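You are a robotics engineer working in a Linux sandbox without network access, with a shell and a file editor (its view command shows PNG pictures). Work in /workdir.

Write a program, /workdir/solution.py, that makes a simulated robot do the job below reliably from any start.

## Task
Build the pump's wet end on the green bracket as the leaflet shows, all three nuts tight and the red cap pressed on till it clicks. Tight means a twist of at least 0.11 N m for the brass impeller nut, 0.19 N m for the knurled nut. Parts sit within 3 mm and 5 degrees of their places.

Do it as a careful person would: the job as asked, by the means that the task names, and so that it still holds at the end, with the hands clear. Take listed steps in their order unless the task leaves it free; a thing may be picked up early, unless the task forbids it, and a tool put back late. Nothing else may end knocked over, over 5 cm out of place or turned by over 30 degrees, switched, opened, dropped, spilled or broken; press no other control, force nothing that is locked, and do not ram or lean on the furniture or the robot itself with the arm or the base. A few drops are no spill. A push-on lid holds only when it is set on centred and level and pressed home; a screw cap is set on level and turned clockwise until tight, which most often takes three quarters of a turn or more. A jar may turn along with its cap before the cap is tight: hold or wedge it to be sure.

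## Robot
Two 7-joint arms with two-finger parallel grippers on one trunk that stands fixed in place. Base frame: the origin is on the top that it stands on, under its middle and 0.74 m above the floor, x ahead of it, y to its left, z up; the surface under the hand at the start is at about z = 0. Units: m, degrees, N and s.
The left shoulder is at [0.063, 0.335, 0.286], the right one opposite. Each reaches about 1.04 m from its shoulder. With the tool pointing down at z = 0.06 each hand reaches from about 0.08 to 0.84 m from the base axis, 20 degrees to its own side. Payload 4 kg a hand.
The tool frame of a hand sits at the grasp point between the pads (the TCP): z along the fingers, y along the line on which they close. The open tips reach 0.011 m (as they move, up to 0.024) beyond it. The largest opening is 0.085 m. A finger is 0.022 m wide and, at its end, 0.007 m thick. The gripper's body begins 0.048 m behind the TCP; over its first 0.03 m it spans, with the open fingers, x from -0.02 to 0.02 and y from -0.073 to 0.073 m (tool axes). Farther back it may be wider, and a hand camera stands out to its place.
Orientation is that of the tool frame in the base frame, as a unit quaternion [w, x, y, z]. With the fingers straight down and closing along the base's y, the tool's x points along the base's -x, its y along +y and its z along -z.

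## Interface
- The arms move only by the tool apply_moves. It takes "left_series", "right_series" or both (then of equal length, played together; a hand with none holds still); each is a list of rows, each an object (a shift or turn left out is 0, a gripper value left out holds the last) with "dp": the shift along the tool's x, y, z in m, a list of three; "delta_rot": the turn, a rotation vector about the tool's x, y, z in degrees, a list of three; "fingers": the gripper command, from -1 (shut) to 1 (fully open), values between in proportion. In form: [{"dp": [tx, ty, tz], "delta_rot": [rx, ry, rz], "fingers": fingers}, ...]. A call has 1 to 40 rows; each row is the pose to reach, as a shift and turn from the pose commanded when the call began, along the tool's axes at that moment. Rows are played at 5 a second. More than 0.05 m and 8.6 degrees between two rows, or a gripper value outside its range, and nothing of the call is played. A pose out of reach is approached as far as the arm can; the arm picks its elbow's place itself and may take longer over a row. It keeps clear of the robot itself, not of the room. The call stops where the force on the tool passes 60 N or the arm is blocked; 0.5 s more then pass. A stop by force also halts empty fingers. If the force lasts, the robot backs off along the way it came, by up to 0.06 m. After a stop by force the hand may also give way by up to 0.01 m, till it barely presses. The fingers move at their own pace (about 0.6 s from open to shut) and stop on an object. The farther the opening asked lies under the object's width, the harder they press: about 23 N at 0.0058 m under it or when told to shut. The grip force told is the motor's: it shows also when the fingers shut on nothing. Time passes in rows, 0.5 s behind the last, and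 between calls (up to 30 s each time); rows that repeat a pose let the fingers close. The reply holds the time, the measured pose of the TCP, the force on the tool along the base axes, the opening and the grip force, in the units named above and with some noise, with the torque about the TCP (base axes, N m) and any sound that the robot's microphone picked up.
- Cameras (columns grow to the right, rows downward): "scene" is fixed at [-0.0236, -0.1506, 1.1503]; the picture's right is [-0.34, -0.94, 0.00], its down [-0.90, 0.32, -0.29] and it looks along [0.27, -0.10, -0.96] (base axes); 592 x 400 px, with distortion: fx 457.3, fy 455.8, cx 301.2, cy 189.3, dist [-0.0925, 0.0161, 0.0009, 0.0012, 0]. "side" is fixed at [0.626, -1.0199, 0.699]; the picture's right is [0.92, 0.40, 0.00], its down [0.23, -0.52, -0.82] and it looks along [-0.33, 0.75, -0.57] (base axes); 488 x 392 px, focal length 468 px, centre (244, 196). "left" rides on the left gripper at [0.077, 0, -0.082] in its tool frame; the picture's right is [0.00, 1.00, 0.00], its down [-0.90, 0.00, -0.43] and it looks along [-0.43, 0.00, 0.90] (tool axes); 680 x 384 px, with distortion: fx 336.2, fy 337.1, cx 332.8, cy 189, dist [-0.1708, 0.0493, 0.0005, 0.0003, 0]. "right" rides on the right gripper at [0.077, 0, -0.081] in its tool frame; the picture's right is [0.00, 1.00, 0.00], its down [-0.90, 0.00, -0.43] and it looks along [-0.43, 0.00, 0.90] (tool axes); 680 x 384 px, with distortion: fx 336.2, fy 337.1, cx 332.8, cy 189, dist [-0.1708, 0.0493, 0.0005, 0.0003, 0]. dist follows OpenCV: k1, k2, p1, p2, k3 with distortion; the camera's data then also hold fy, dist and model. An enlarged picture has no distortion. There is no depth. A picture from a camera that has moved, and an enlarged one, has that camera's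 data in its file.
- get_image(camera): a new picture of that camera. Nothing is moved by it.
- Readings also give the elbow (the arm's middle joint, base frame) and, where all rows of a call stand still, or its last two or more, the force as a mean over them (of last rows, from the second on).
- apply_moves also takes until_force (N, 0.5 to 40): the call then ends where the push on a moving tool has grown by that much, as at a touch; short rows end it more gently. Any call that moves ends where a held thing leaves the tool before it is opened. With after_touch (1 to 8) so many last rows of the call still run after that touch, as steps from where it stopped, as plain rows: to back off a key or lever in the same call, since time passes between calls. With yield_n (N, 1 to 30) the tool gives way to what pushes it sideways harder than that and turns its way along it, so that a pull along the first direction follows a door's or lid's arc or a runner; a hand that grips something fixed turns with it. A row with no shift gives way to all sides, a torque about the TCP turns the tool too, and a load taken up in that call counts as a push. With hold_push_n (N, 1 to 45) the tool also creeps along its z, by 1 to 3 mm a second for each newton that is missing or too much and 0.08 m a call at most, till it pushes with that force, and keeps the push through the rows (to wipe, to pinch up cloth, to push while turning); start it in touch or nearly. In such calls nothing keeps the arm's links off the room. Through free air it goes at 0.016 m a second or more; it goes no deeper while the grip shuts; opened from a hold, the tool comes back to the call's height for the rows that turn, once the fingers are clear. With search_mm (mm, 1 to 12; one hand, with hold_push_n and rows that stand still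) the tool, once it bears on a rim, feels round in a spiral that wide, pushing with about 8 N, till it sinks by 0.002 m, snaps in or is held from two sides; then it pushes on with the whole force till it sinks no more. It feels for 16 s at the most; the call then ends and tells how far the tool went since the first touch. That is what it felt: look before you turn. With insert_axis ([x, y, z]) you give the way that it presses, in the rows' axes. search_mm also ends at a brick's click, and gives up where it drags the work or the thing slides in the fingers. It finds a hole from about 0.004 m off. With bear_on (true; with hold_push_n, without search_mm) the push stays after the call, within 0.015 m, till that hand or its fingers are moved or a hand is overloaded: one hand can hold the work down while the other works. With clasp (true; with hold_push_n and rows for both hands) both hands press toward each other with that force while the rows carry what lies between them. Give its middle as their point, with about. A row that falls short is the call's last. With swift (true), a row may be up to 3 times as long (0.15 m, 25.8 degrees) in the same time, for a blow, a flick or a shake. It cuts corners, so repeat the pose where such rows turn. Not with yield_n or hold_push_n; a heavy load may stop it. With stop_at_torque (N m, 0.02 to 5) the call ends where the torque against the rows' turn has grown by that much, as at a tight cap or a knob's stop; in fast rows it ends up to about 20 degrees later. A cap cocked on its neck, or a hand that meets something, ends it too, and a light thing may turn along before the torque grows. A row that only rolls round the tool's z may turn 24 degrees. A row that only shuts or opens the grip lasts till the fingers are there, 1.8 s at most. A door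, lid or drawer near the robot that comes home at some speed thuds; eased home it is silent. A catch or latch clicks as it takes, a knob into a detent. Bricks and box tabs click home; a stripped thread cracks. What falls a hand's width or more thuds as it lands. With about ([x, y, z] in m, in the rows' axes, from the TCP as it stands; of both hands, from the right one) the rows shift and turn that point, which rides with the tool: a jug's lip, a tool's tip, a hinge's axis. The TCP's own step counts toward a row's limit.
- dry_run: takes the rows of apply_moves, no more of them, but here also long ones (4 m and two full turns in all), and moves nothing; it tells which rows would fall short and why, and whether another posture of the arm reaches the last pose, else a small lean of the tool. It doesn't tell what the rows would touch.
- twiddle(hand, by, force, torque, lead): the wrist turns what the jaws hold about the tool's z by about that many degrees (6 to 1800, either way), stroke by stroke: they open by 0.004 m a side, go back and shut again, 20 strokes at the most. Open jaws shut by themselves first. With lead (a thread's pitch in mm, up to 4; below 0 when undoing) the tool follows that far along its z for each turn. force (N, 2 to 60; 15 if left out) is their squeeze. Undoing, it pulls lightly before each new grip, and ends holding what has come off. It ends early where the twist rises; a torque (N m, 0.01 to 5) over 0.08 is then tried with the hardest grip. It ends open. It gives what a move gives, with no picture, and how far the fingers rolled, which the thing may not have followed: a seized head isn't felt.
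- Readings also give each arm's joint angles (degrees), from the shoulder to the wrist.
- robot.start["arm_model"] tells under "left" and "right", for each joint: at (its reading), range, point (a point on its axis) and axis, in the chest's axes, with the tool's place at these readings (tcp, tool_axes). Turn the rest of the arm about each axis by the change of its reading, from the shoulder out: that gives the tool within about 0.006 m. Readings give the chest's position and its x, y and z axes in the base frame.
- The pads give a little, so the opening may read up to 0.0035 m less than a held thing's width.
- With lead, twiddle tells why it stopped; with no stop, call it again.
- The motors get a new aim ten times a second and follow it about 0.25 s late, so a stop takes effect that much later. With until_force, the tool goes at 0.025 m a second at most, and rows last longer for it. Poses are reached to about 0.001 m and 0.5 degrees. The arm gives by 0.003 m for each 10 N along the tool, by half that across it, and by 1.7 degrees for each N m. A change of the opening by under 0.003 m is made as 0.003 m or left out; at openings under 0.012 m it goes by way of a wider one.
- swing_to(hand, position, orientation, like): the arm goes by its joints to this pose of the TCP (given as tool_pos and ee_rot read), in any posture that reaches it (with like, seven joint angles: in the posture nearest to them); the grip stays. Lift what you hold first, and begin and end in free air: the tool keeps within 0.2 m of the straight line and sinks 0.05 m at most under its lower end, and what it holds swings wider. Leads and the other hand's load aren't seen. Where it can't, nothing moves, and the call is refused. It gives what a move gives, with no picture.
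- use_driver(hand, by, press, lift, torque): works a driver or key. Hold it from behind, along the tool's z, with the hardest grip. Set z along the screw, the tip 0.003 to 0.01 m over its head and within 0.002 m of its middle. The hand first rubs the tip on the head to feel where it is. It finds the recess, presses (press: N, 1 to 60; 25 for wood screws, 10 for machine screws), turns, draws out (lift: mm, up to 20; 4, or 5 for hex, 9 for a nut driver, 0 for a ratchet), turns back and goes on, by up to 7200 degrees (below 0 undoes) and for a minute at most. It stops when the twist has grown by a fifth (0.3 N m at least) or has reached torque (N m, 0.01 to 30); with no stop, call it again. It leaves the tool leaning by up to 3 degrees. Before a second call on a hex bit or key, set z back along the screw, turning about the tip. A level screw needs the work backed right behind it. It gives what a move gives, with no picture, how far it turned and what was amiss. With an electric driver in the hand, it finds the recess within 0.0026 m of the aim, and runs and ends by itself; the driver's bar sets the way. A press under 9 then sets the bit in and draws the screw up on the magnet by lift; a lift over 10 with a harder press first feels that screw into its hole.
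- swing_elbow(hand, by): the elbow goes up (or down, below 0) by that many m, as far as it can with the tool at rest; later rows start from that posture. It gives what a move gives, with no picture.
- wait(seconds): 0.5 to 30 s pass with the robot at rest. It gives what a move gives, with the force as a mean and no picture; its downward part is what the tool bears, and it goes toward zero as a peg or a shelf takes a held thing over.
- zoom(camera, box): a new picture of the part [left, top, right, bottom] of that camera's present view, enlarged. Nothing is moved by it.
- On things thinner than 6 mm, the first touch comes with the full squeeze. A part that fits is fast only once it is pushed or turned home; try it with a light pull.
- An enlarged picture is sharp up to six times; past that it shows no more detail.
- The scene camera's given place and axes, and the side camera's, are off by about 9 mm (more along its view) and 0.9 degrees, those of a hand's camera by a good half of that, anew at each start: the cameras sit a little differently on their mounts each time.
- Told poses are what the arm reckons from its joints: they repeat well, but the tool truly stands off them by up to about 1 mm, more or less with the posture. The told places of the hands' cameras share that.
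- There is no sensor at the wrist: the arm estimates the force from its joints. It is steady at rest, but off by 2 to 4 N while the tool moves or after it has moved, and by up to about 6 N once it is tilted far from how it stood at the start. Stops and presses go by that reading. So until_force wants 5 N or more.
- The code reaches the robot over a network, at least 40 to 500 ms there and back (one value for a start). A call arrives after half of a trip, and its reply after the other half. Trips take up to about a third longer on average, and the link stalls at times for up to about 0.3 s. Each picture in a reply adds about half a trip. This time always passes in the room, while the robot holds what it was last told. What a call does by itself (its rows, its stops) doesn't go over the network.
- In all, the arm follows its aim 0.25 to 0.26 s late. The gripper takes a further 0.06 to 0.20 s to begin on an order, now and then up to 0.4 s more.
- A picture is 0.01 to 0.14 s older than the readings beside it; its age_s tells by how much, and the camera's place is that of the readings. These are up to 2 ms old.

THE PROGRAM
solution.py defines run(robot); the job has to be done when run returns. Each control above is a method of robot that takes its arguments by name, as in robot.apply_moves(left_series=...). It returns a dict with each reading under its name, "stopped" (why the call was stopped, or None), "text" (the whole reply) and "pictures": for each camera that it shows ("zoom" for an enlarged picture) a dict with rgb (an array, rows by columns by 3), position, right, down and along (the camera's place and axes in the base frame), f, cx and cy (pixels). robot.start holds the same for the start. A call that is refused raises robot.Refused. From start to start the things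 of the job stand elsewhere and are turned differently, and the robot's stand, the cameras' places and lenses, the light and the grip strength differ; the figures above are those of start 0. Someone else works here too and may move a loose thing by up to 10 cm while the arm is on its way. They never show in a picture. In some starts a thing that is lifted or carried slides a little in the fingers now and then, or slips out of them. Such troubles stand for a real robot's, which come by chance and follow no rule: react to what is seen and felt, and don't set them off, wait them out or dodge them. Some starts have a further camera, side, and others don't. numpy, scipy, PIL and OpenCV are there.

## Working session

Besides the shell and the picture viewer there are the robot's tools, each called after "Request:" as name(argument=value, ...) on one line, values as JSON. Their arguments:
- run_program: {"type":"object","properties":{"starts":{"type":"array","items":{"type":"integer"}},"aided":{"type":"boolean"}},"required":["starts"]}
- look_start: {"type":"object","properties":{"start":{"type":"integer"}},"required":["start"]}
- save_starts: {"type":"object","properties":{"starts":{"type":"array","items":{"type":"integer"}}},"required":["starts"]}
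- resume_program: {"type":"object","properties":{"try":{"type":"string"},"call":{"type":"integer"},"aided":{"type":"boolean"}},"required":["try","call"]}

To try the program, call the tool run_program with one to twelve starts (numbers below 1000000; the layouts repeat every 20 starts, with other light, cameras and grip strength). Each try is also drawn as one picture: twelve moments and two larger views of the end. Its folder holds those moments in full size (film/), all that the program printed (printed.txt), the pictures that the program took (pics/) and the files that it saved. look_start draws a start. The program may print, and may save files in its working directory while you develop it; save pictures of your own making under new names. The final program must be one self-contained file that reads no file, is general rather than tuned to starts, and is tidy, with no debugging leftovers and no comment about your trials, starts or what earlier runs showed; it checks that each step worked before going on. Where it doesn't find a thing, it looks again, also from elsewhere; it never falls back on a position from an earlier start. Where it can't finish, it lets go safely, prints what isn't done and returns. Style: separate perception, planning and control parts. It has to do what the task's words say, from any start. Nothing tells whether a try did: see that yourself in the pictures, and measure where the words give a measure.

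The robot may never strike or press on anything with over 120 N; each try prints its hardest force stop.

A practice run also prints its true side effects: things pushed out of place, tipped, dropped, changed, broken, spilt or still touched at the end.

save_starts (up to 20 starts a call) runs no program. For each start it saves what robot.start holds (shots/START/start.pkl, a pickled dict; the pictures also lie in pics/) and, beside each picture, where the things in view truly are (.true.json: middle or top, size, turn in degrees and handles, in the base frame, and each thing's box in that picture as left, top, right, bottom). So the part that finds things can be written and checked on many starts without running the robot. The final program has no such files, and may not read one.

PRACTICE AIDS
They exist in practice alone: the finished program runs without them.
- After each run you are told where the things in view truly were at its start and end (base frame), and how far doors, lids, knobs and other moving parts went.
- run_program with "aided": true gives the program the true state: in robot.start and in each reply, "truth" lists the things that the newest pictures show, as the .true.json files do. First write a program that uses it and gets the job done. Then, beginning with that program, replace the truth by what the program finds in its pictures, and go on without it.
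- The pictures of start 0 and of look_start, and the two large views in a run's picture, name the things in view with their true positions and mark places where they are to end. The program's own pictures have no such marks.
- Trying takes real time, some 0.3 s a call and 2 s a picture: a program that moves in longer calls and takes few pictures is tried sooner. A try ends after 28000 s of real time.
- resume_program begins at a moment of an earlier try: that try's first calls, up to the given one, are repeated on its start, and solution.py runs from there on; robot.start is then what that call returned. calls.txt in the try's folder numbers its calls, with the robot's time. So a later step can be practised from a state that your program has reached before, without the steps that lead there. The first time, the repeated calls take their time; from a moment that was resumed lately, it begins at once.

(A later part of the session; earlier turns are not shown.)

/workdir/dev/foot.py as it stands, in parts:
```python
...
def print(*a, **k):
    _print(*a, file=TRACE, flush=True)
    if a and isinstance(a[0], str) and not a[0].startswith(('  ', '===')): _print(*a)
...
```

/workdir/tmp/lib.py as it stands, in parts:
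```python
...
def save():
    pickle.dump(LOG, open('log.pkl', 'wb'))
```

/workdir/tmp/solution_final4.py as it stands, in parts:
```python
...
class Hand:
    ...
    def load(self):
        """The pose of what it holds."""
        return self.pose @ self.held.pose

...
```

```bash
cd /workdir && cat runs/074_start431/printed.txt; echo; wc -l runs/074_start431/calls.txt; ls runs/074_start431/film; echo; cat runs/074_start432/printed.txt
```

```text
Trouble with the inlet cover: the inlet cover left the fingers.
Trouble with the knurled nut: the knurled nut left the fingers.
Trouble with the knurled nut: it is no longer as it was.
Trouble with the knurled nut: stopped in row 2 (right hand): the arm was blocked (hand on something outside); the commanded pose is now the measured one.
Trouble with the knurled nut: stopped in row 3 (right hand): the force on the tool passed its limit at 70 N (the readings are from after the stop); the commanded pose is now the measured one.
Trouble with the knurled nut: stopped in row 3 (right hand): the force on the tool passed its limit at 63 N (the readings are from after the stop); the commanded pose is now the measured one.
Trouble with the knurled nut: stopped in row 2 (right hand): the force on the tool passed its limit at 67 N (the readings are from after the stop); the commanded pose is now the measured one.
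Trouble with the knurled nut: it is no longer as it was.
Trouble with the knurled nut: it is no longer as it was.
Trouble with the knurled nut: it is no longer as it was.
Trouble with the knurled nut: stopped in row 2 (right hand): the arm was blocked (hand on something outside); the commanded pose is now the measured one.
Trouble with the knurled nut: stopped in row 3 (right hand): the force on the tool passed its limit at 60 N (the readings are from after the stop); the commanded pose is now the measured one.
Trouble with the knurled nut: it is no longer as it was.
Trouble with the knurled nut: it is no longer as it was.
Trouble with the knurled nut: none is to be seen within reach.
Trouble with the knurled nut: it is no longer as it was.
Trouble with the knurled nut: it is no longer as it was.
Trouble with the knurled nut: it is no longer as it was.
Trouble with the knurled nut: it is no longer as it was.
Stopping: the knurled nut could not be managed.
Not done: knurled nut, red cap.

2067 runs/074_start431/calls.txt
00_0s.png
01_76s.png
02_164s.png
03_337s.png
04_658s.png
05_983s.png
06_1362s.png
07_1864s.png
08_2552s.png
09_2983s.png
10_3487s.png
11_3945s.png

Trouble with the knurled nut: it does not run down.
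Trouble with the knurled nut: it does not run down.
Trouble with the knurled nut: it does not run down.
Trouble with the knurled nut: it does not run down.
Trouble with the knurled nut: it does not run down.
Trouble with the knurled nut: it does not run down.
Trouble with the knurled nuts: the cover is not level.
The wet end is built.
```

```bash
cd /workdir && python3 - <<'E'
import json,glob,os,re
import numpy as np
calls={}
for l in open('runs/074_start431/calls.txt'):
    a=l.split()
    calls[int(a[0])]=(float(a[1]),' '.join(a[3:]))
fs=sorted(glob.glob('runs/074_start431/pics/*.json'),key=lambda f:int(os.path.basename(f).split('_')[0]))
print(len(fs)); print(open(fs[-1]).read()[:600])
for f in fs:
    n=int(os.path.basename(f).split('_')[0])
    if 430<=n<=900:
        d=json.load(open(f))
        p=np.array(d['position']);a=np.array(d['along'])
        t=-p[2]/a[2] if a[2]<0 else 0
        print(n,calls.get(n),os.path.basename(f),p.round(3),(p+t*a).round(3)[:2])
E
grep -v -E "apply_moves|get_image|zoom|dry_run" runs/074_start431/calls.txt | head -60
```

```text
1246
{"position": [-0.1411, -0.3513, 0.1351], "right": [0.1734, 0.9849, 0.0003], "down": [0.6875, -0.1212, 0.716], "along": [0.7052, -0.1239, -0.6981], "f": 955.0, "cx": 388.3, "cy": 220.7, "age_s": 0.046}
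439 (972.1, 'zoom') 439_zoom.json [ 0.302 -0.006  0.238] [0.191 0.023]
448 (988.5, 'apply_moves') 448_zoom.json [ 0.3   -0.006  0.238] [0.196 0.021]
456 (1000.5, 'apply_moves') 456_zoom.json [ 0.301 -0.005  0.232] [0.193 0.021]
465 (1015.4, 'apply_moves') 465_zoom.json [0.218 0.09  0.261] [ 0.233 -0.035]
468 (1022.5, 'apply_moves') 468_zoom.json [ 0.486 -0.114  0.186] [ 0.403 -0.151]
469 (1030.0, 'swing_to') 469_right.json [ 0.486 -0.114  0.186] [ 0.403 -0.151]
473 (1037.7, 'zoom') 473_zoom.json [ 0.484 -0.114  0.162] [ 0.412 -0.146]
476 (1042.8, 'apply_moves') 476_zoom.json [ 0.484 -0.114  0.131] [ 0.425 -0.14 ]
483 (1055.5, 'apply_moves') 483_zoom.json [ 0.379 -0.145  0.4  ] [ 0.334 -0.173]
484 (1055.9, 'zoom') 484_zoom.json [ 0.379 -0.145  0.4  ] [ 0.334 -0.173]
485 (1056.5, 'zoom') 485_zoom.json [ 0.379 -0.145  0.4  ] [ 0.334 -0.173]
486 (1058.3, 'apply_moves') 486_zoom.json [ 0.379 -0.145  0.4  ] [ 0.334 -0.173]
487 (1060.1, 'apply_moves') 487_zoom.json [ 0.379 -0.145  0.4  ] [ 0.334 -0.173]
488 (1061.2, 'apply_moves') 488_zoom.json [ 0.379 -0.145  0.4  ] [ 0.334 -0.173]
489 (1062.4, 'apply_moves') 489_zoom.json [ 0.379 -0.145  0.4  ] [ 0.334 -0.173]
490 (1063.9, 'apply_moves') 490_zoom.json [ 0.379 -0.145  0.4  ] [ 0.334 -0.173]
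491 (1065.0, 'apply_moves') 491_zoom.json [ 0.379 -0.145  0.4  ] [ 0.334 -0.173]
494 (1089.4, 'apply_moves') 494_zoom.json [ 0.486 -0.114  0.188] [ 0.404 -0.149]
495 (1091.0, 'apply_moves') 495_right.json [ 0.486 -0.114  0.188] [ 0.404 -0.149]
499 (1100.5, 'apply_moves') 499_zoom.json [ 0.485 -0.113  0.162] [ 0.414 -0.144]
502 (1166.6, 'apply_moves') 502_zoom.json [ 0.486 -0.114  0.132] [ 0.428 -0.139]
506 (1176.2, 'apply_moves') 506_zoom.json [0.282 0.068 0.284] [ 0.187 -0.027]
507 (1178.0, 'apply_moves') 507_zoom.json [0.282 0.068 0.284] [ 0.187 -0.027]
520 (1233.8, 'zoom') 520_zoom.json [0.283 0.069 0.26 ] [ 0.195 -0.02 ]
527 (1246.1, 'apply_moves') 527_zoom.json [ 0.309 -0.327  0.165] [ 0.288 -0.252]
528 (1246.5, 'zoom') 528_left.json [ 0.309 -0.327  0.164] [ 0.288 -0.252]
531 (1248.1, 'zoom') 531_zoom.json [ 0.309 -0.327  0.127] [ 0.292 -0.269]
534 (1253.8, 'zoom') 534_zoom.json [ 0.309 -0.327  0.109] [ 0.295 -0.277]
538 (1263.5, 'apply_moves') 538_zoom.json [ 0.338 -0.005  0.255] [ 0.22  -0.035]
539 (1264.0, 'zoom') 539_zoom.json [ 0.338 -0.005  0.255] [ 0.22  -0.035]
550 (1280.0, 'zoom') 550_zoom.json [ 0.198 -0.067  0.231] [ 0.292 -0.004]
559 (1292.6, 'zoom') 559_zoom.json [ 0.201 -0.068  0.234] [ 0.291 -0.002]
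568 (1309.5, 'zoom') 568_zoom.json [ 0.59  -0.146  0.161] [ 0.575 -0.07 ]
569 (1311.4, 'dry_run') 569_left.json [ 0.59  -0.146  0.161] [ 0.575 -0.07 ]
574 (1319.5, 'zoom') 574_zoom.json [ 0.588 -0.147  0.127] [ 0.578 -0.087]
577 (1326.7, 'zoom') 577_zoom.json [ 0.588 -0.147  0.109] [ 0.579 -0.095]
585 (1338.7, 'zoom') 585_zoom.json [ 0.437 -0.086  0.401] [ 0.426 -0.034]
586 (1340.8, 'zoom') 586_zoom.json [ 0.437 -0.086  0.401] [ 0.426 -0.034]
587 (1342.5, 'zoom') 587_zoom.json [ 0.437 -0.086  0.401] [ 0.426 -0.034]
588 (1344.4, 'dry_run') 588_zoom.json [ 0.437 -0.086  0.401] [ 0.426 -0.034]
589 (1348.2, 'apply_moves') 589_zoom.json [ 0.437 -0.086  0.401] [ 0.426 -0.034]
590 (1348.6, 'zoom') 590_zoom.json [ 0.437 -0.086  0.401] [ 0.426 -0.034]
591 (1349.2, 'zoom') 591_zoom.json [ 0.437 -0.086  0.401] [ 0.426 -0.034]
592 (1349.7, 'zoom') 592_zoom.json [ 0.437 -0.086  0.401] [ 0.426 -0.034]
593 (1350.3, 'zoom') 593_zoom.json [ 0.436 -0.086  0.401] [ 0.426 -0.034]
596 (1355.8, 'zoom') 596_zoom.json [ 0.532 -0.103  0.402] [ 0.479 -0.094]
597 (1358.1, 'dry_run') 597_zoom.json [ 0.532 -0.103  0.402] [ 0.479 -0.094]
598 (1361.6, 'apply_moves') 598_zoom.json [ 0.532 -0.103  0.402] [ 0.479 -0.094]
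599 (1361.9, 'zoom') 599_zoom.json [ 0.532 -0.103  0.402] [ 0.479 -0.094]
600 (1362.4, 'zoom') 600_zoom.json [ 0.532 -0.103  0.402] [ 0.479 -0.094]
601 (1363.0, 'zoom') 601_zoom.json [ 0.532 -0.103  0.402] [ 0.479 -0.094]
602 (1363.5, 'zoom') 602_zoom.json [ 0.532 -0.103  0.402] [ 0.479 -0.094]
603 (1365.3, 'zoom') 603_zoom.json [ 0.532 -0.103  0.402] [ 0.479 -0.094]
606 (1371.5, 'apply_moves') 606_zoom.json [ 0.202 -0.029  0.382] [0.063 0.088]
607 (1371.8, 'zoom') 607_zoom.json [ 0.202 -0.029  0.382] [0.063 0.088]
608 (1372.7, 'zoom') 608_zoom.json [ 0.202 -0.029  0.382] [0.063 0.088]
609 (1374.5, 'dry_run') 609_zoom.json [ 0.202 -0.029  0.382] [0.063 0.088]
610 (1378.2, 'apply_moves') 610_zoom.json [ 0.202 -0.029  0.382] [0.063 0.088]
611 (1378.5, 'zoom') 611_zoom.json [ 0.202 -0.029  0.382] [0.063 0.088]
614 (1382.6, 'dry_run') 614_zoom.json [ 0.238 -0.008  0.351] [0.207 0.05 ]
615 (1388.1, 'apply_moves') 615_zoom.json [ 0.238 -0.008  0.35 ] [0.207 0.05 ]
616 (1388.5, 'zoom') 616_zoom.json [ 0.238 -0.008  0.35 ] [0.207 0.05 ]
620 (1396.6, 'apply_moves') 620_zoom.json [ 0.126 -0.122  0.308] [0.259 0.053]
621 (1397.0, 'zoom') 621_zoom.json [ 0.126 -0.122  0.308] [0.259 0.054]
624 (1400.9, 'zoom') 624_zoom.json [0.396 0.02  0.308] [0.176 0.01 ]
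625 (1402.6, 'zoom') 625_zoom.json [0.396 0.02  0.308] [0.176 0.01 ]
626 (1405.9, 'apply_moves') 626_zoom.json [0.396 0.02  0.308] [0.176 0.01 ]
629 (1410.1, 'zoom') 629_zoom.json [ 0.34  -0.202  0.254] [0.197 0.069]
630 (1410.6, 'zoom') 630_zoom.json [ 0.34  -0.202  0.254] [0.197 0.069]
631 (1411.3, 'zoom') 631_zoom.json [ 0.34  -0.202  0.254] [0.197 0.069]
632 (1411.9, 'zoom') 632_zoom.json [ 0.34  -0.202  0.254] [0.197 0.069]
635 (1417.0, 'zoom') 635_zoom.json [ 0.471 -0.196  0.188] [ 0.458 -0.184]
639 (1424.3, 'zoom') 639_zoom.json [ 0.404 -0.211  0.402] [ 0.357 -0.188]
640 (1424.9, 'zoom') 640_zoom.json [ 0.404 -0.211  0.402] [ 0.358 -0.188]
641 (1425.5, 'zoom') 641_zoom.json [ 0.404 -0.211  0.402] [ 0.357 -0.188]
642 (1426.0, 'zoom') 642_zoom.json [ 0.404 -0.211  0.402] [ 0.357 -0.189]
643 (1427.5, 'zoom') 643_zoom.json [ 0.404 -0.211  0.402] [ 0.357 -0.188]
644 (1428.0, 'zoom') 644_zoom.json [ 0.404 -0.211  0.402] [ 0.357 -0.189]
645 (1430.0, 'zoom') 645_zoom.json [ 0.404 -0.211  0.402] [ 0.357 -0.189]
648 (1435.5, 'zoom') 648_zoom.json [ 0.356 -0.238  0.402] [ 0.362 -0.187]
649 (1437.7, 'dry_run') 649_zoom.json [ 0.356 -0.238  0.402] [ 0.362 -0.187]
650 (1441.2, 'apply_moves') 650_zoom.json [ 0.356 -0.238  0.402] [ 0.362 -0.187]
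651 (1441.7, 'zoom') 651_zoom.json [ 0.356 -0.238  0.402] [ 0.362 -0.187]
652 (1442.2, 'zoom') 652_zoom.json [ 0.356 -0.238  0.402] [ 0.362 -0.187]
653 (1442.8, 'zoom') 653_zoom.json [ 0.356 -0.238  0.402] [ 0.362 -0.187]
654 (1443.4, 'zoom') 654_zoom.json [ 0.356 -0.238  0.402] [ 0.362 -0.187]
658 (1452.0, 'dry_run') 658_zoom.json [ 0.202 -0.029  0.382] [0.063 0.087]
659 (1455.5, 'apply_moves') 659_zoom.json [ 0.202 -0.029  0.382] [0.063 0.087]
660 (1455.8, 'zoom') 660_zoom.json [ 0.202 -0.029  0.382] [0.063 0.087]
661 (1456.3, 'zoom') 661_zoom.json [ 0.202 -0.029  0.382] [0.063 0.087]
662 (1456.9, 'zoom') 662_zoom.json [ 0.202 -0.029  0.382] [0.063 0.087]
663 (1457.4, 'zoom') 663_zoom.json [ 0.202 -0.029  0.382] [0.063 0.087]
666 (1462.5, 'zoom') 666_zoom.json [ 0.238 -0.007  0.351] [0.207 0.05 ]
667 (1464.2, 'zoom') 667_zoom.json [ 0.238 -0.007  0.351] [0.207 0.05 ]
670 (1479.7, 'swing_to') 670_zoom.json [ 0.126 -0.122  0.308] [0.258 0.054]
671 (1480.1, 'dry_run') 671_zoom.json [ 0.126 -0.122  0.308] [0.258 0.054]
672 (1482.9, 'apply_moves') 672_zoom.json [ 0.126 -0.122  0.308] [0.258 0.054]
675 (1484.4, 'zoom') 675_zoom.json [0.397 0.02  0.307] [0.177 0.011]
676 (1485.0, 'zoom') 676_zoom.json [0.397 0.02  0.307] [0.177 0.011]
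677 (1486.2, 'zoom') 677_zoom.json [0.397 0.02  0.307] [0.177 0.011]
680 (1491.4, 'dry_run') 680_zoom.json [ 0.341 -0.202  0.253] [0.196 0.07 ]
681 (1496.4, 'apply_moves') 681_zoom.json [ 0.341 -0.202  0.253] [0.196 0.07 ]
682 (1496.8, 'zoom') 682_zoom.json [ 0.341 -0.202  0.253] [0.196 0.07 ]
683 (1497.4, 'zoom') 683_zoom.json [ 0.341 -0.202  0.253] [0.196 0.07 ]
684 (1498.0, 'zoom') 684_zoom.json [ 0.341 -0.202  0.253] [0.196 0.07 ]
688 (1503.8, 'zoom') 688_zoom.json [0.216 0.004 0.442] [0.222 0.063]
689 (1505.7, 'zoom') 689_zoom.json [0.216 0.004 0.442] [0.222 0.063]
690 (1507.1, 'zoom') 690_zoom.json [0.216 0.004 0.442] [0.222 0.063]
691 (1508.5, 'zoom') 691_zoom.json [0.216 0.004 0.442] [0.222 0.063]
692 (1510.6, 'dry_run') 692_zoom.json [0.216 0.004 0.442] [0.222 0.063]
693 (1515.2, 'apply_moves') 693_zoom.json [0.216 0.004 0.442] [0.222 0.063]
694 (1515.6, 'zoom') 694_zoom.json [0.216 0.004 0.442] [0.222 0.063]
695 (1516.1, 'zoom') 695_zoom.json [0.216 0.004 0.442] [0.222 0.063]
698 (1519.2, 'zoom') 698_zoom.json [ 0.357 -0.238  0.442] [ 0.36  -0.181]
699 (1520.9, 'zoom') 699_zoom.json [ 0.357 -0.238  0.442] [ 0.36  -0.181]
700 (1522.8, 'zoom') 700_zoom.json [ 0.357 -0.238  0.442] [ 0.36  -0.181]
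701 (1524.3, 'zoom') 701_zoom.json [ 0.357 -0.238  0.442] [ 0.36  -0.181]
702 (1525.3, 'zoom') 702_zoom.json [ 0.357 -0.238  0.442] [ 0.36  -0.181]
703 (1526.3, 'zoom') 703_zoom.json [ 0.357 -0.238  0.442] [ 0.36  -0.181]
704 (1530.3, 'dry_run') 704_zoom.json [ 0.357 -0.238  0.442] [ 0.36  -0.181]
705 (1537.9, 'apply_moves') 705_zoom.json [ 0.357 -0.238  0.442] [ 0.36  -0.181]
706 (1538.4, 'zoom') 706_zoom.json [ 0.357 -0.238  0.442] [ 0.36  -0.181]
708 (1542.9, 'get_image') 708_zoom.json [ 0.357 -0.238  0.442] [ 0.36  -0.181]
711 (1548.7, 'apply_moves') 711_zoom.json [ 0.202 -0.029  0.422] [0.048 0.1  ]
712 (1550.1, 'apply_moves') 712_zoom.json [ 0.202 -0.029  0.422] [0.048 0.1  ]
713 (1551.9, 'apply_moves') 713_zoom.json [ 0.202 -0.029  0.422] [0.048 0.1  ]
714 (1552.2, 'zoom') 714_zoom.json [ 0.202 -0.029  0.422] [0.048 0.1  ]
715 (1554.2, 'apply_moves') 715_zoom.json [ 0.202 -0.029  0.422] [0.048 0.1  ]
716 (1555.4, 'apply_moves') 716_zoom.json [ 0.202 -0.029  0.422] [0.048 0.1  ]
720 (1561.9, 'apply_moves') 720_zoom.json [0.217 0.004 0.442] [0.222 0.061]
721 (1562.3, 'dry_run') 721_zoom.json [0.217 0.004 0.441] [0.222 0.061]
722 (1563.7, 'apply_moves') 722_zoom.json [0.217 0.004 0.442] [0.222 0.061]
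723 (1564.2, 'dry_run') 723_zoom.json [0.217 0.004 0.442] [0.222 0.061]
724 (1565.7, 'apply_moves') 724_zoom.json [0.217 0.004 0.442] [0.222 0.061]
725 (1567.3, 'apply_moves') 725_zoom.json [0.217 0.004 0.442] [0.222 0.061]
726 (1567.8, 'dry_run') 726_zoom.json [0.217 0.004 0.442] [0.222 0.061]
727 (1569.2, 'apply_moves') 727_zoom.json [0.217 0.004 0.441] [0.222 0.061]
733 (1575.0, 'dry_run') 733_zoom.json [0.06  0.138 0.44 ] [0.06 0.08]
734 (1576.2, 'apply_moves') 734_zoom.json [0.06  0.139 0.44 ] [0.06 0.08]
735 (1577.8, 'apply_moves') 735_zoom.json [0.06  0.138 0.44 ] [0.06 0.08]
736 (1578.2, 'dry_run') 736_zoom.json [0.06  0.138 0.44 ] [0.06  0.079]
737 (1579.8, 'apply_moves') 737_zoom.json [0.06  0.138 0.44 ] [0.06  0.079]
738 (1580.4, 'dry_run') 738_zoom.json [0.06  0.138 0.44 ] [0.06  0.079]
739 (1586.1, 'apply_moves') 739_zoom.json [0.06  0.138 0.44 ] [0.06  0.079]
742 (1587.6, 'zoom') 742_zoom.json [ 0.511 -0.238  0.441] [ 0.457 -0.218]
743 (1588.2, 'zoom') 743_zoom.json [ 0.511 -0.238  0.441] [ 0.457 -0.218]
744 (1589.7, 'zoom') 744_zoom.json [ 0.511 -0.238  0.441] [ 0.457 -0.218]
745 (1591.1, 'zoom') 745_zoom.json [ 0.511 -0.238  0.441] [ 0.457 -0.218]
746 (1592.7, 'zoom') 746_zoom.json [ 0.511 -0.238  0.441] [ 0.457 -0.218]
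747 (1594.5, 'zoom') 747_zoom.json [ 0.511 -0.238  0.441] [ 0.457 -0.218]
748 (1596.3, 'zoom') 748_zoom.json [ 0.511 -0.238  0.441] [ 0.457 -0.218]
749 (1597.8, 'zoom') 749_zoom.json [ 0.511 -0.238  0.441] [ 0.457 -0.218]
750 (1599.7, 'zoom') 750_zoom.json [ 0.511 -0.238  0.441] [ 0.457 -0.218]
751 (1601.5, 'zoom') 751_zoom.json [ 0.511 -0.238  0.441] [ 0.457 -0.218]
755 (1606.5, 'zoom') 755_zoom.json [0.088 0.13  0.441] [0.055 0.081]
756 (1607.1, 'zoom') 756_zoom.json [0.088 0.13  0.441] [0.055 0.081]
757 (1607.7, 'zoom') 757_zoom.json [0.088 0.13  0.441] [0.055 0.081]
758 (1609.5, 'zoom') 758_zoom.json [0.088 0.13  0.441] [0.055 0.081]
759 (1611.5, 'zoom') 759_zoom.json [0.088 0.13  0.441] [0.055 0.081]
760 (1613.4, 'zoom') 760_zoom.json [0.088 0.13  0.441] [0.055 0.081]
761 (1614.9, 'zoom') 761_zoom.json [0.088 0.13  0.441] [0.055 0.081]
762 (1616.8, 'zoom') 762_zoom.json [0.088 0.13  0.441] [0.055 0.081]
763 (1618.3, 'zoom') 763_zoom.json [0.088 0.13  0.441] [0.055 0.081]
764 (1620.2, 'dry_run') 764_zoom.json [0.088 0.13  0.441] [0.055 0.081]
767 (1625.8, 'zoom') 767_zoom.json [0.097 0.12  0.127] [0.247 0.013]
768 (1626.3, 'zoom') 768_zoom.json [0.097 0.12  0.127] [0.247 0.013]
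769 (1626.8, 'zoom') 769_right.json [0.097 0.12  0.127] [0.247 0.014]
770 (1628.6, 'zoom') 770_zoom.json [0.097 0.12  0.127] [0.247 0.014]
771 (1630.4, 'zoom') 771_zoom.json [0.097 0.12  0.127] [0.247 0.014]
775 (1638.4, 'zoom') 775_zoom.json [0.093 0.12  0.091] [0.202 0.044]
778 (1642.5, 'zoom') 778_zoom.json [0.092 0.122 0.072] [0.178 0.062]
801 (1701.2, 'zoom') 801_zoom.json [0.203 0.029 0.381] [ 0.062 -0.089]
802 (1705.5, 'apply_moves') 802_zoom.json [0.203 0.029 0.381] [ 0.062 -0.089]
803 (1706.6, 'dry_run') 803_zoom.json [0.203 0.029 0.381] [ 0.062 -0.089]
804 (1715.7, 'apply_moves') 804_zoom.json [0.203 0.029 0.381] [ 0.062 -0.089]
805 (1717.4, 'apply_moves') 805_zoom.json [0.203 0.029 0.381] [ 0.062 -0.089]
806 (1717.7, 'zoom') 806_zoom.json [0.203 0.029 0.381] [ 0.062 -0.089]
808 (1719.0, 'zoom') 808_zoom.json [0.203 0.029 0.381] [ 0.062 -0.089]
809 (1719.5, 'zoom') 809_zoom.json [0.203 0.029 0.381] [ 0.062 -0.089]
810 (1721.0, 'zoom') 810_zoom.json [0.203 0.029 0.381] [ 0.062 -0.089]
811 (1722.9, 'zoom') 811_zoom.json [0.203 0.029 0.381] [ 0.062 -0.089]
812 (1724.5, 'zoom') 812_zoom.json [0.203 0.029 0.381] [ 0.062 -0.089]
813 (1726.2, 'zoom') 813_zoom.json [0.203 0.029 0.381] [ 0.062 -0.089]
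816 (1731.1, 'zoom') 816_zoom.json [0.206 0.107 0.401] [0.164 0.072]
817 (1731.8, 'zoom') 817_zoom.json [0.206 0.107 0.401] [0.164 0.072]
818 (1732.4, 'zoom') 818_zoom.json [0.206 0.107 0.401] [0.164 0.072]
819 (1732.9, 'zoom') 819_zoom.json [0.206 0.107 0.401] [0.164 0.072]
820 (1734.5, 'zoom') 820_zoom.json [0.206 0.107 0.401] [0.165 0.072]
821 (1736.5, 'zoom') 821_zoom.json [0.206 0.107 0.401] [0.164 0.072]
822 (1738.0, 'zoom') 822_zoom.json [0.206 0.107 0.401] [0.165 0.072]
823 (1739.7, 'zoom') 823_zoom.json [0.206 0.107 0.401] [0.165 0.072]
824 (1741.6, 'zoom') 824_zoom.json [0.206 0.107 0.401] [0.165 0.072]
825 (1743.5, 'dry_run') 825_zoom.json [0.206 0.107 0.401] [0.165 0.072]
828 (1747.9, 'zoom') 828_zoom.json [ 0.42  -0.358  0.401] [ 0.376 -0.327]
829 (1748.4, 'zoom') 829_zoom.json [ 0.42  -0.358  0.401] [ 0.376 -0.327]
830 (1749.0, 'zoom') 830_zoom.json [ 0.42  -0.358  0.401] [ 0.376 -0.327]
831 (1750.8, 'zoom') 831_zoom.json [ 0.42  -0.358  0.401] [ 0.376 -0.327]
832 (1752.8, 'zoom') 832_zoom.json [ 0.42  -0.358  0.401] [ 0.376 -0.327]
833 (1754.5, 'zoom') 833_zoom.json [ 0.42  -0.358  0.401] [ 0.376 -0.327]
834 (1756.0, 'dry_run') 834_zoom.json [ 0.42  -0.358  0.401] [ 0.376 -0.327]
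837 (1760.5, 'zoom') 837_zoom.json [0.235 0.034 0.34 ] [ 0.207 -0.024]
838 (1762.2, 'zoom') 838_zoom.json [0.235 0.034 0.34 ] [ 0.207 -0.024]
839 (1763.7, 'zoom') 839_zoom.json [0.235 0.034 0.34 ] [ 0.207 -0.024]
840 (1765.3, 'zoom') 840_zoom.json [0.235 0.034 0.34 ] [ 0.207 -0.024]
843 (1771.2, 'zoom') 843_zoom.json [0.392 0.013 0.299] [0.177 0.017]
844 (1771.9, 'zoom') 844_zoom.json [0.392 0.013 0.299] [0.177 0.017]
845 (1773.5, 'zoom') 845_zoom.json [0.392 0.013 0.299] [0.177 0.017]
848 (1782.4, 'apply_moves') 848_zoom.json [0.157 0.096 0.323] [ 0.256 -0.024]
849 (1782.7, 'zoom') 849_zoom.json [0.157 0.096 0.323] [ 0.256 -0.023]
850 (1783.6, 'zoom') 850_zoom.json [0.157 0.096 0.323] [ 0.256 -0.023]
851 (1785.3, 'zoom') 851_zoom.json [0.157 0.096 0.323] [ 0.256 -0.023]
854 (1791.1, 'zoom') 854_zoom.json [0.248 0.061 0.336] [ 0.207 -0.025]
855 (1791.8, 'zoom') 855_zoom.json [0.248 0.061 0.336] [ 0.207 -0.025]
856 (1793.5, 'zoom') 856_zoom.json [0.248 0.061 0.336] [ 0.207 -0.025]
857 (1795.1, 'zoom') 857_zoom.json [0.248 0.061 0.336] [ 0.207 -0.025]
864 (1818.4, 'apply_moves') 864_zoom.json [-0.201 -0.282  0.148] [-0.121 -0.203]
869 (1822.7, 'zoom') 869_zoom.json [ 0.181 -0.123  0.401] [ 0.167 -0.072]
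870 (1824.4, 'zoom') 870_zoom.json [ 0.181 -0.123  0.401] [ 0.167 -0.072]
871 (1826.4, 'zoom') 871_zoom.json [ 0.181 -0.123  0.401] [ 0.167 -0.072]
872 (1828.2, 'zoom') 872_zoom.json [ 0.181 -0.123  0.401] [ 0.167 -0.072]
873 (1830.0, 'dry_run') 873_zoom.json [ 0.181 -0.123  0.401] [ 0.167 -0.072]
874 (1833.8, 'apply_moves') 874_zoom.json [ 0.181 -0.123  0.401] [ 0.167 -0.072]
875 (1834.1, 'zoom') 875_zoom.json [ 0.181 -0.123  0.401] [ 0.167 -0.072]
876 (1834.7, 'zoom') 876_zoom.json [ 0.181 -0.123  0.401] [ 0.167 -0.072]
879 (1837.3, 'zoom') 879_zoom.json [ 0.126 -0.025  0.402] [0.143 0.023]
880 (1839.4, 'zoom') 880_zoom.json [ 0.126 -0.025  0.402] [0.143 0.023]
881 (1841.4, 'zoom') 881_zoom.json [ 0.126 -0.025  0.402] [0.143 0.023]
882 (1843.1, 'zoom') 882_zoom.json [ 0.126 -0.025  0.402] [0.143 0.023]
883 (1844.9, 'zoom') 883_zoom.json [ 0.126 -0.025  0.402] [0.143 0.023]
884 (1846.5, 'zoom') 884_zoom.json [ 0.126 -0.025  0.402] [0.143 0.023]
885 (1848.3, 'dry_run') 885_zoom.json [ 0.126 -0.025  0.402] [0.143 0.023]
886 (1851.9, 'apply_moves') 886_zoom.json [ 0.126 -0.025  0.402] [0.143 0.023]
887 (1852.2, 'zoom') 887_zoom.json [ 0.126 -0.025  0.402] [0.143 0.023]
890 (1853.9, 'zoom') 890_zoom.json [ 0.384 -0.232  0.402] [ 0.358 -0.186]
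891 (1855.5, 'zoom') 891_zoom.json [ 0.384 -0.232  0.402] [ 0.358 -0.186]
892 (1857.4, 'zoom') 892_zoom.json [ 0.384 -0.232  0.402] [ 0.358 -0.186]
893 (1859.3, 'zoom') 893_zoom.json [ 0.384 -0.232  0.402] [ 0.358 -0.186]
894 (1860.7, 'dry_run') 894_zoom.json [ 0.384 -0.232  0.402] [ 0.358 -0.186]
895 (1863.2, 'apply_moves') 895_zoom.json [ 0.384 -0.232  0.402] [ 0.358 -0.186]
896 (1863.6, 'zoom') 896_zoom.json [ 0.384 -0.232  0.402] [ 0.358 -0.186]
899 (1867.7, 'zoom') 899_zoom.json [ 0.238 -0.008  0.35 ] [0.209 0.049]
900 (1869.2, 'zoom') 900_zoom.json [ 0.238 -0.008  0.35 ] [0.209 0.05 ]
14 23.5 s swing_to
16 36.0 s swing_to
17 39.7 s swing_to
94 156.4 s swing_to
95 164.0 s swing_to
130 239.7 s swing_to
131 242.3 s swing_to
258 485.3 s swing_to
259 494.1 s swing_to
337 639.3 s swing_to
338 641.9 s swing_to
364 684.5 s swing_to
365 692.0 s swing_to
396 809.9 s twiddle
403 883.9 s twiddle
409 913.0 s twiddle
411 932.0 s twiddle
469 1030.0 s swing_to
470 1033.0 s swing_to
501 1165.0 s twiddle
508 1214.9 s twiddle
669 1472.2 s swing_to
670 1479.7 s swing_to
797 1687.6 s swing_to
798 1690.3 s swing_to
1021 2065.2 s swing_to
1022 2072.9 s swing_to
1131 2262.4 s swing_to
1132 2265.4 s swing_to
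1149 2309.3 s swing_to
1238 2446.1 s swing_to
1239 2453.3 s swing_to
1293 2538.5 s swing_to
1294 2541.7 s swing_to
1313 2579.1 s swing_to
1314 2586.8 s swing_to
1524 2929.1 s swing_to
1525 2932.3 s swing_to
1542 2964.1 s swing_to
1543 2972.1 s swing_to
1689 3222.4 s swing_to
1690 3225.3 s swing_to
1707 3256.0 s swing_to
1708 3263.3 s swing_to
1711 3273.5 s swing_to
1712 3276.0 s swing_to
1739 3342.1 s swing_to
1740 3349.8 s swing_to
1869 3548.8 s swing_to
1870 3552.4 s swing_to
1873 3564.5 s swing_to
1874 3572.3 s swing_to
2021 3811.7 s swing_to
2022 3814.5 s swing_to
2041 3848.8 s swing_to
2042 3855.9 s swing_to
2046 3866.7 s swing_to
2047 3869.3 s swing_to
2050 3876.0 s swing_to
2051 3883.0 s swing_to
```

```bash
cd /workdir && python3 - <<'E'
from PIL import Image
import glob
fs=sorted(glob.glob('runs/074_start431/film/*.png'))
fs=[fs[0]]+fs[5:10]
ims=[Image.open(f).convert('RGB') for f in fs]
w,h=ims[0].size
o=Image.new('RGB',(3*w,2*h))
for i,im in enumerate(ims): o.paste(im,((i%3)*w,(i//3)*h))
o.save('tmp/m431.png'); print(o.size,fs)
E
```

```text
(1920, 800) ['runs/074_start431/film/00_0s.png', 'runs/074_start431/film/05_983s.png', 'runs/074_start431/film/06_1362s.png', 'runs/074_start431/film/07_1864s.png', 'runs/074_start431/film/08_2552s.png', 'runs/074_start431/film/09_2983s.png']
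```

View /workdir/tmp/m431.png

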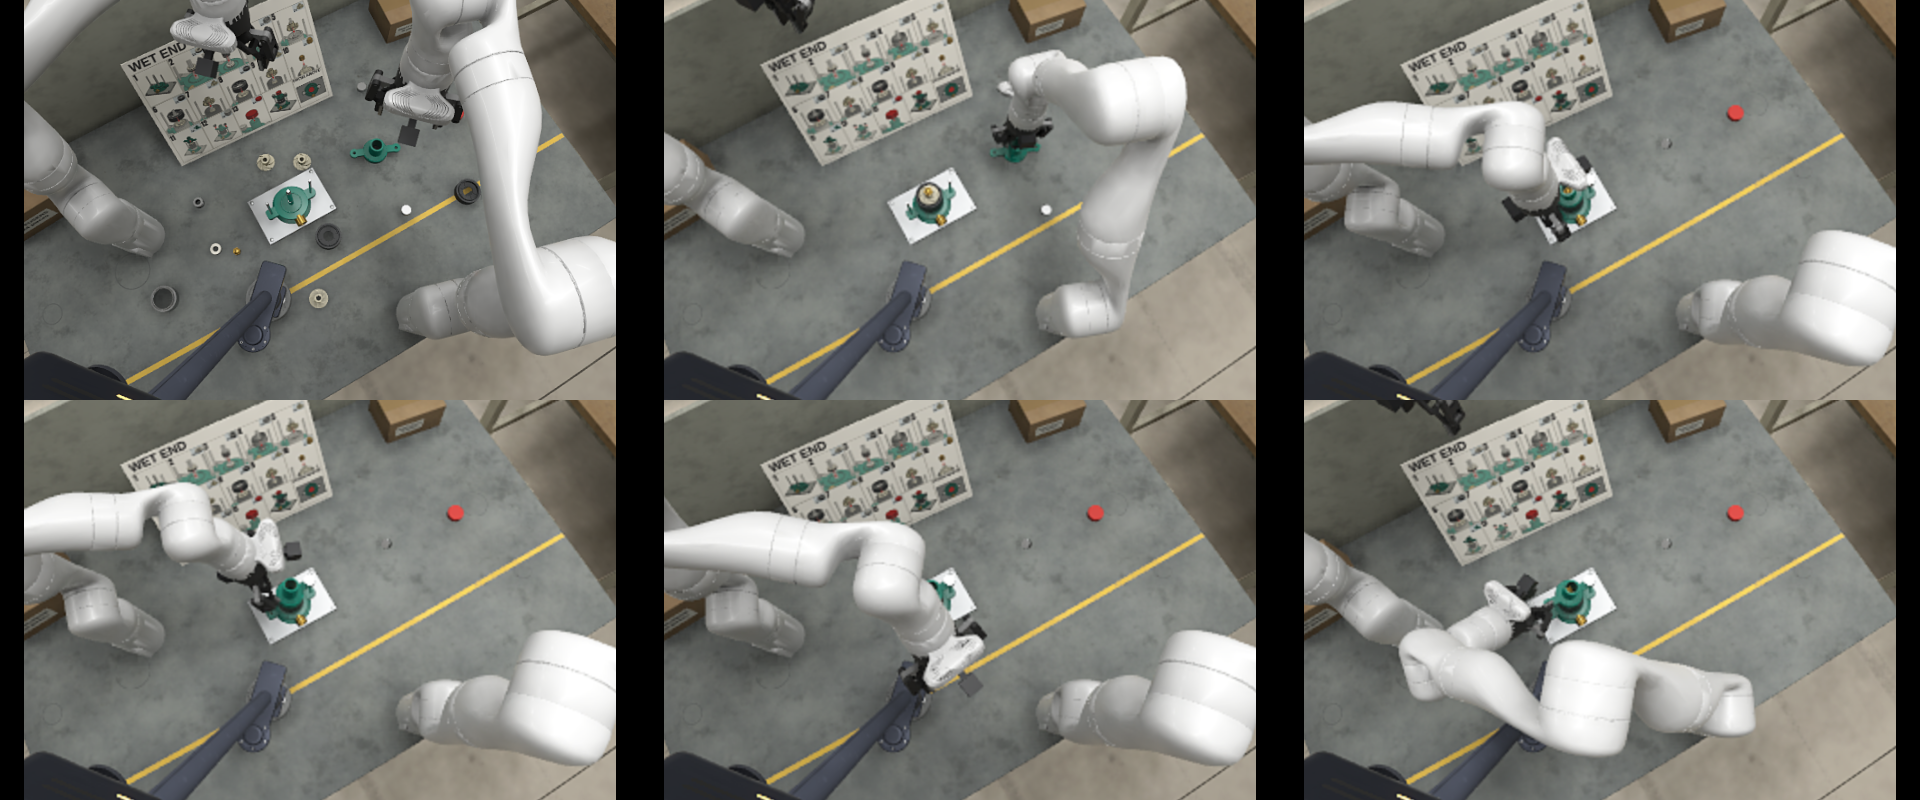

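```bash
cd /workdir && python3 - <<'E'
from PIL import Image, ImageDraw
import glob
ns=[577,585,586,596,635,767,769,775,778,864,550,559]
o=Image.new('RGB',(4*480,3*330))
for i,n in enumerate(ns):
    f=glob.glob(f'runs/074_start431/pics/{n}_*.png')[0]
    im=Image.open(f).convert('RGB'); im.thumbnail((480,330)); ImageDraw.Draw(im).text((4,4),f.split('/')[-1],fill='yellow')
    o.paste(im,((i%4)*480,(i//4)*330))
o.save('tmp/m431b.png')
E
```

```text
(no output)
```

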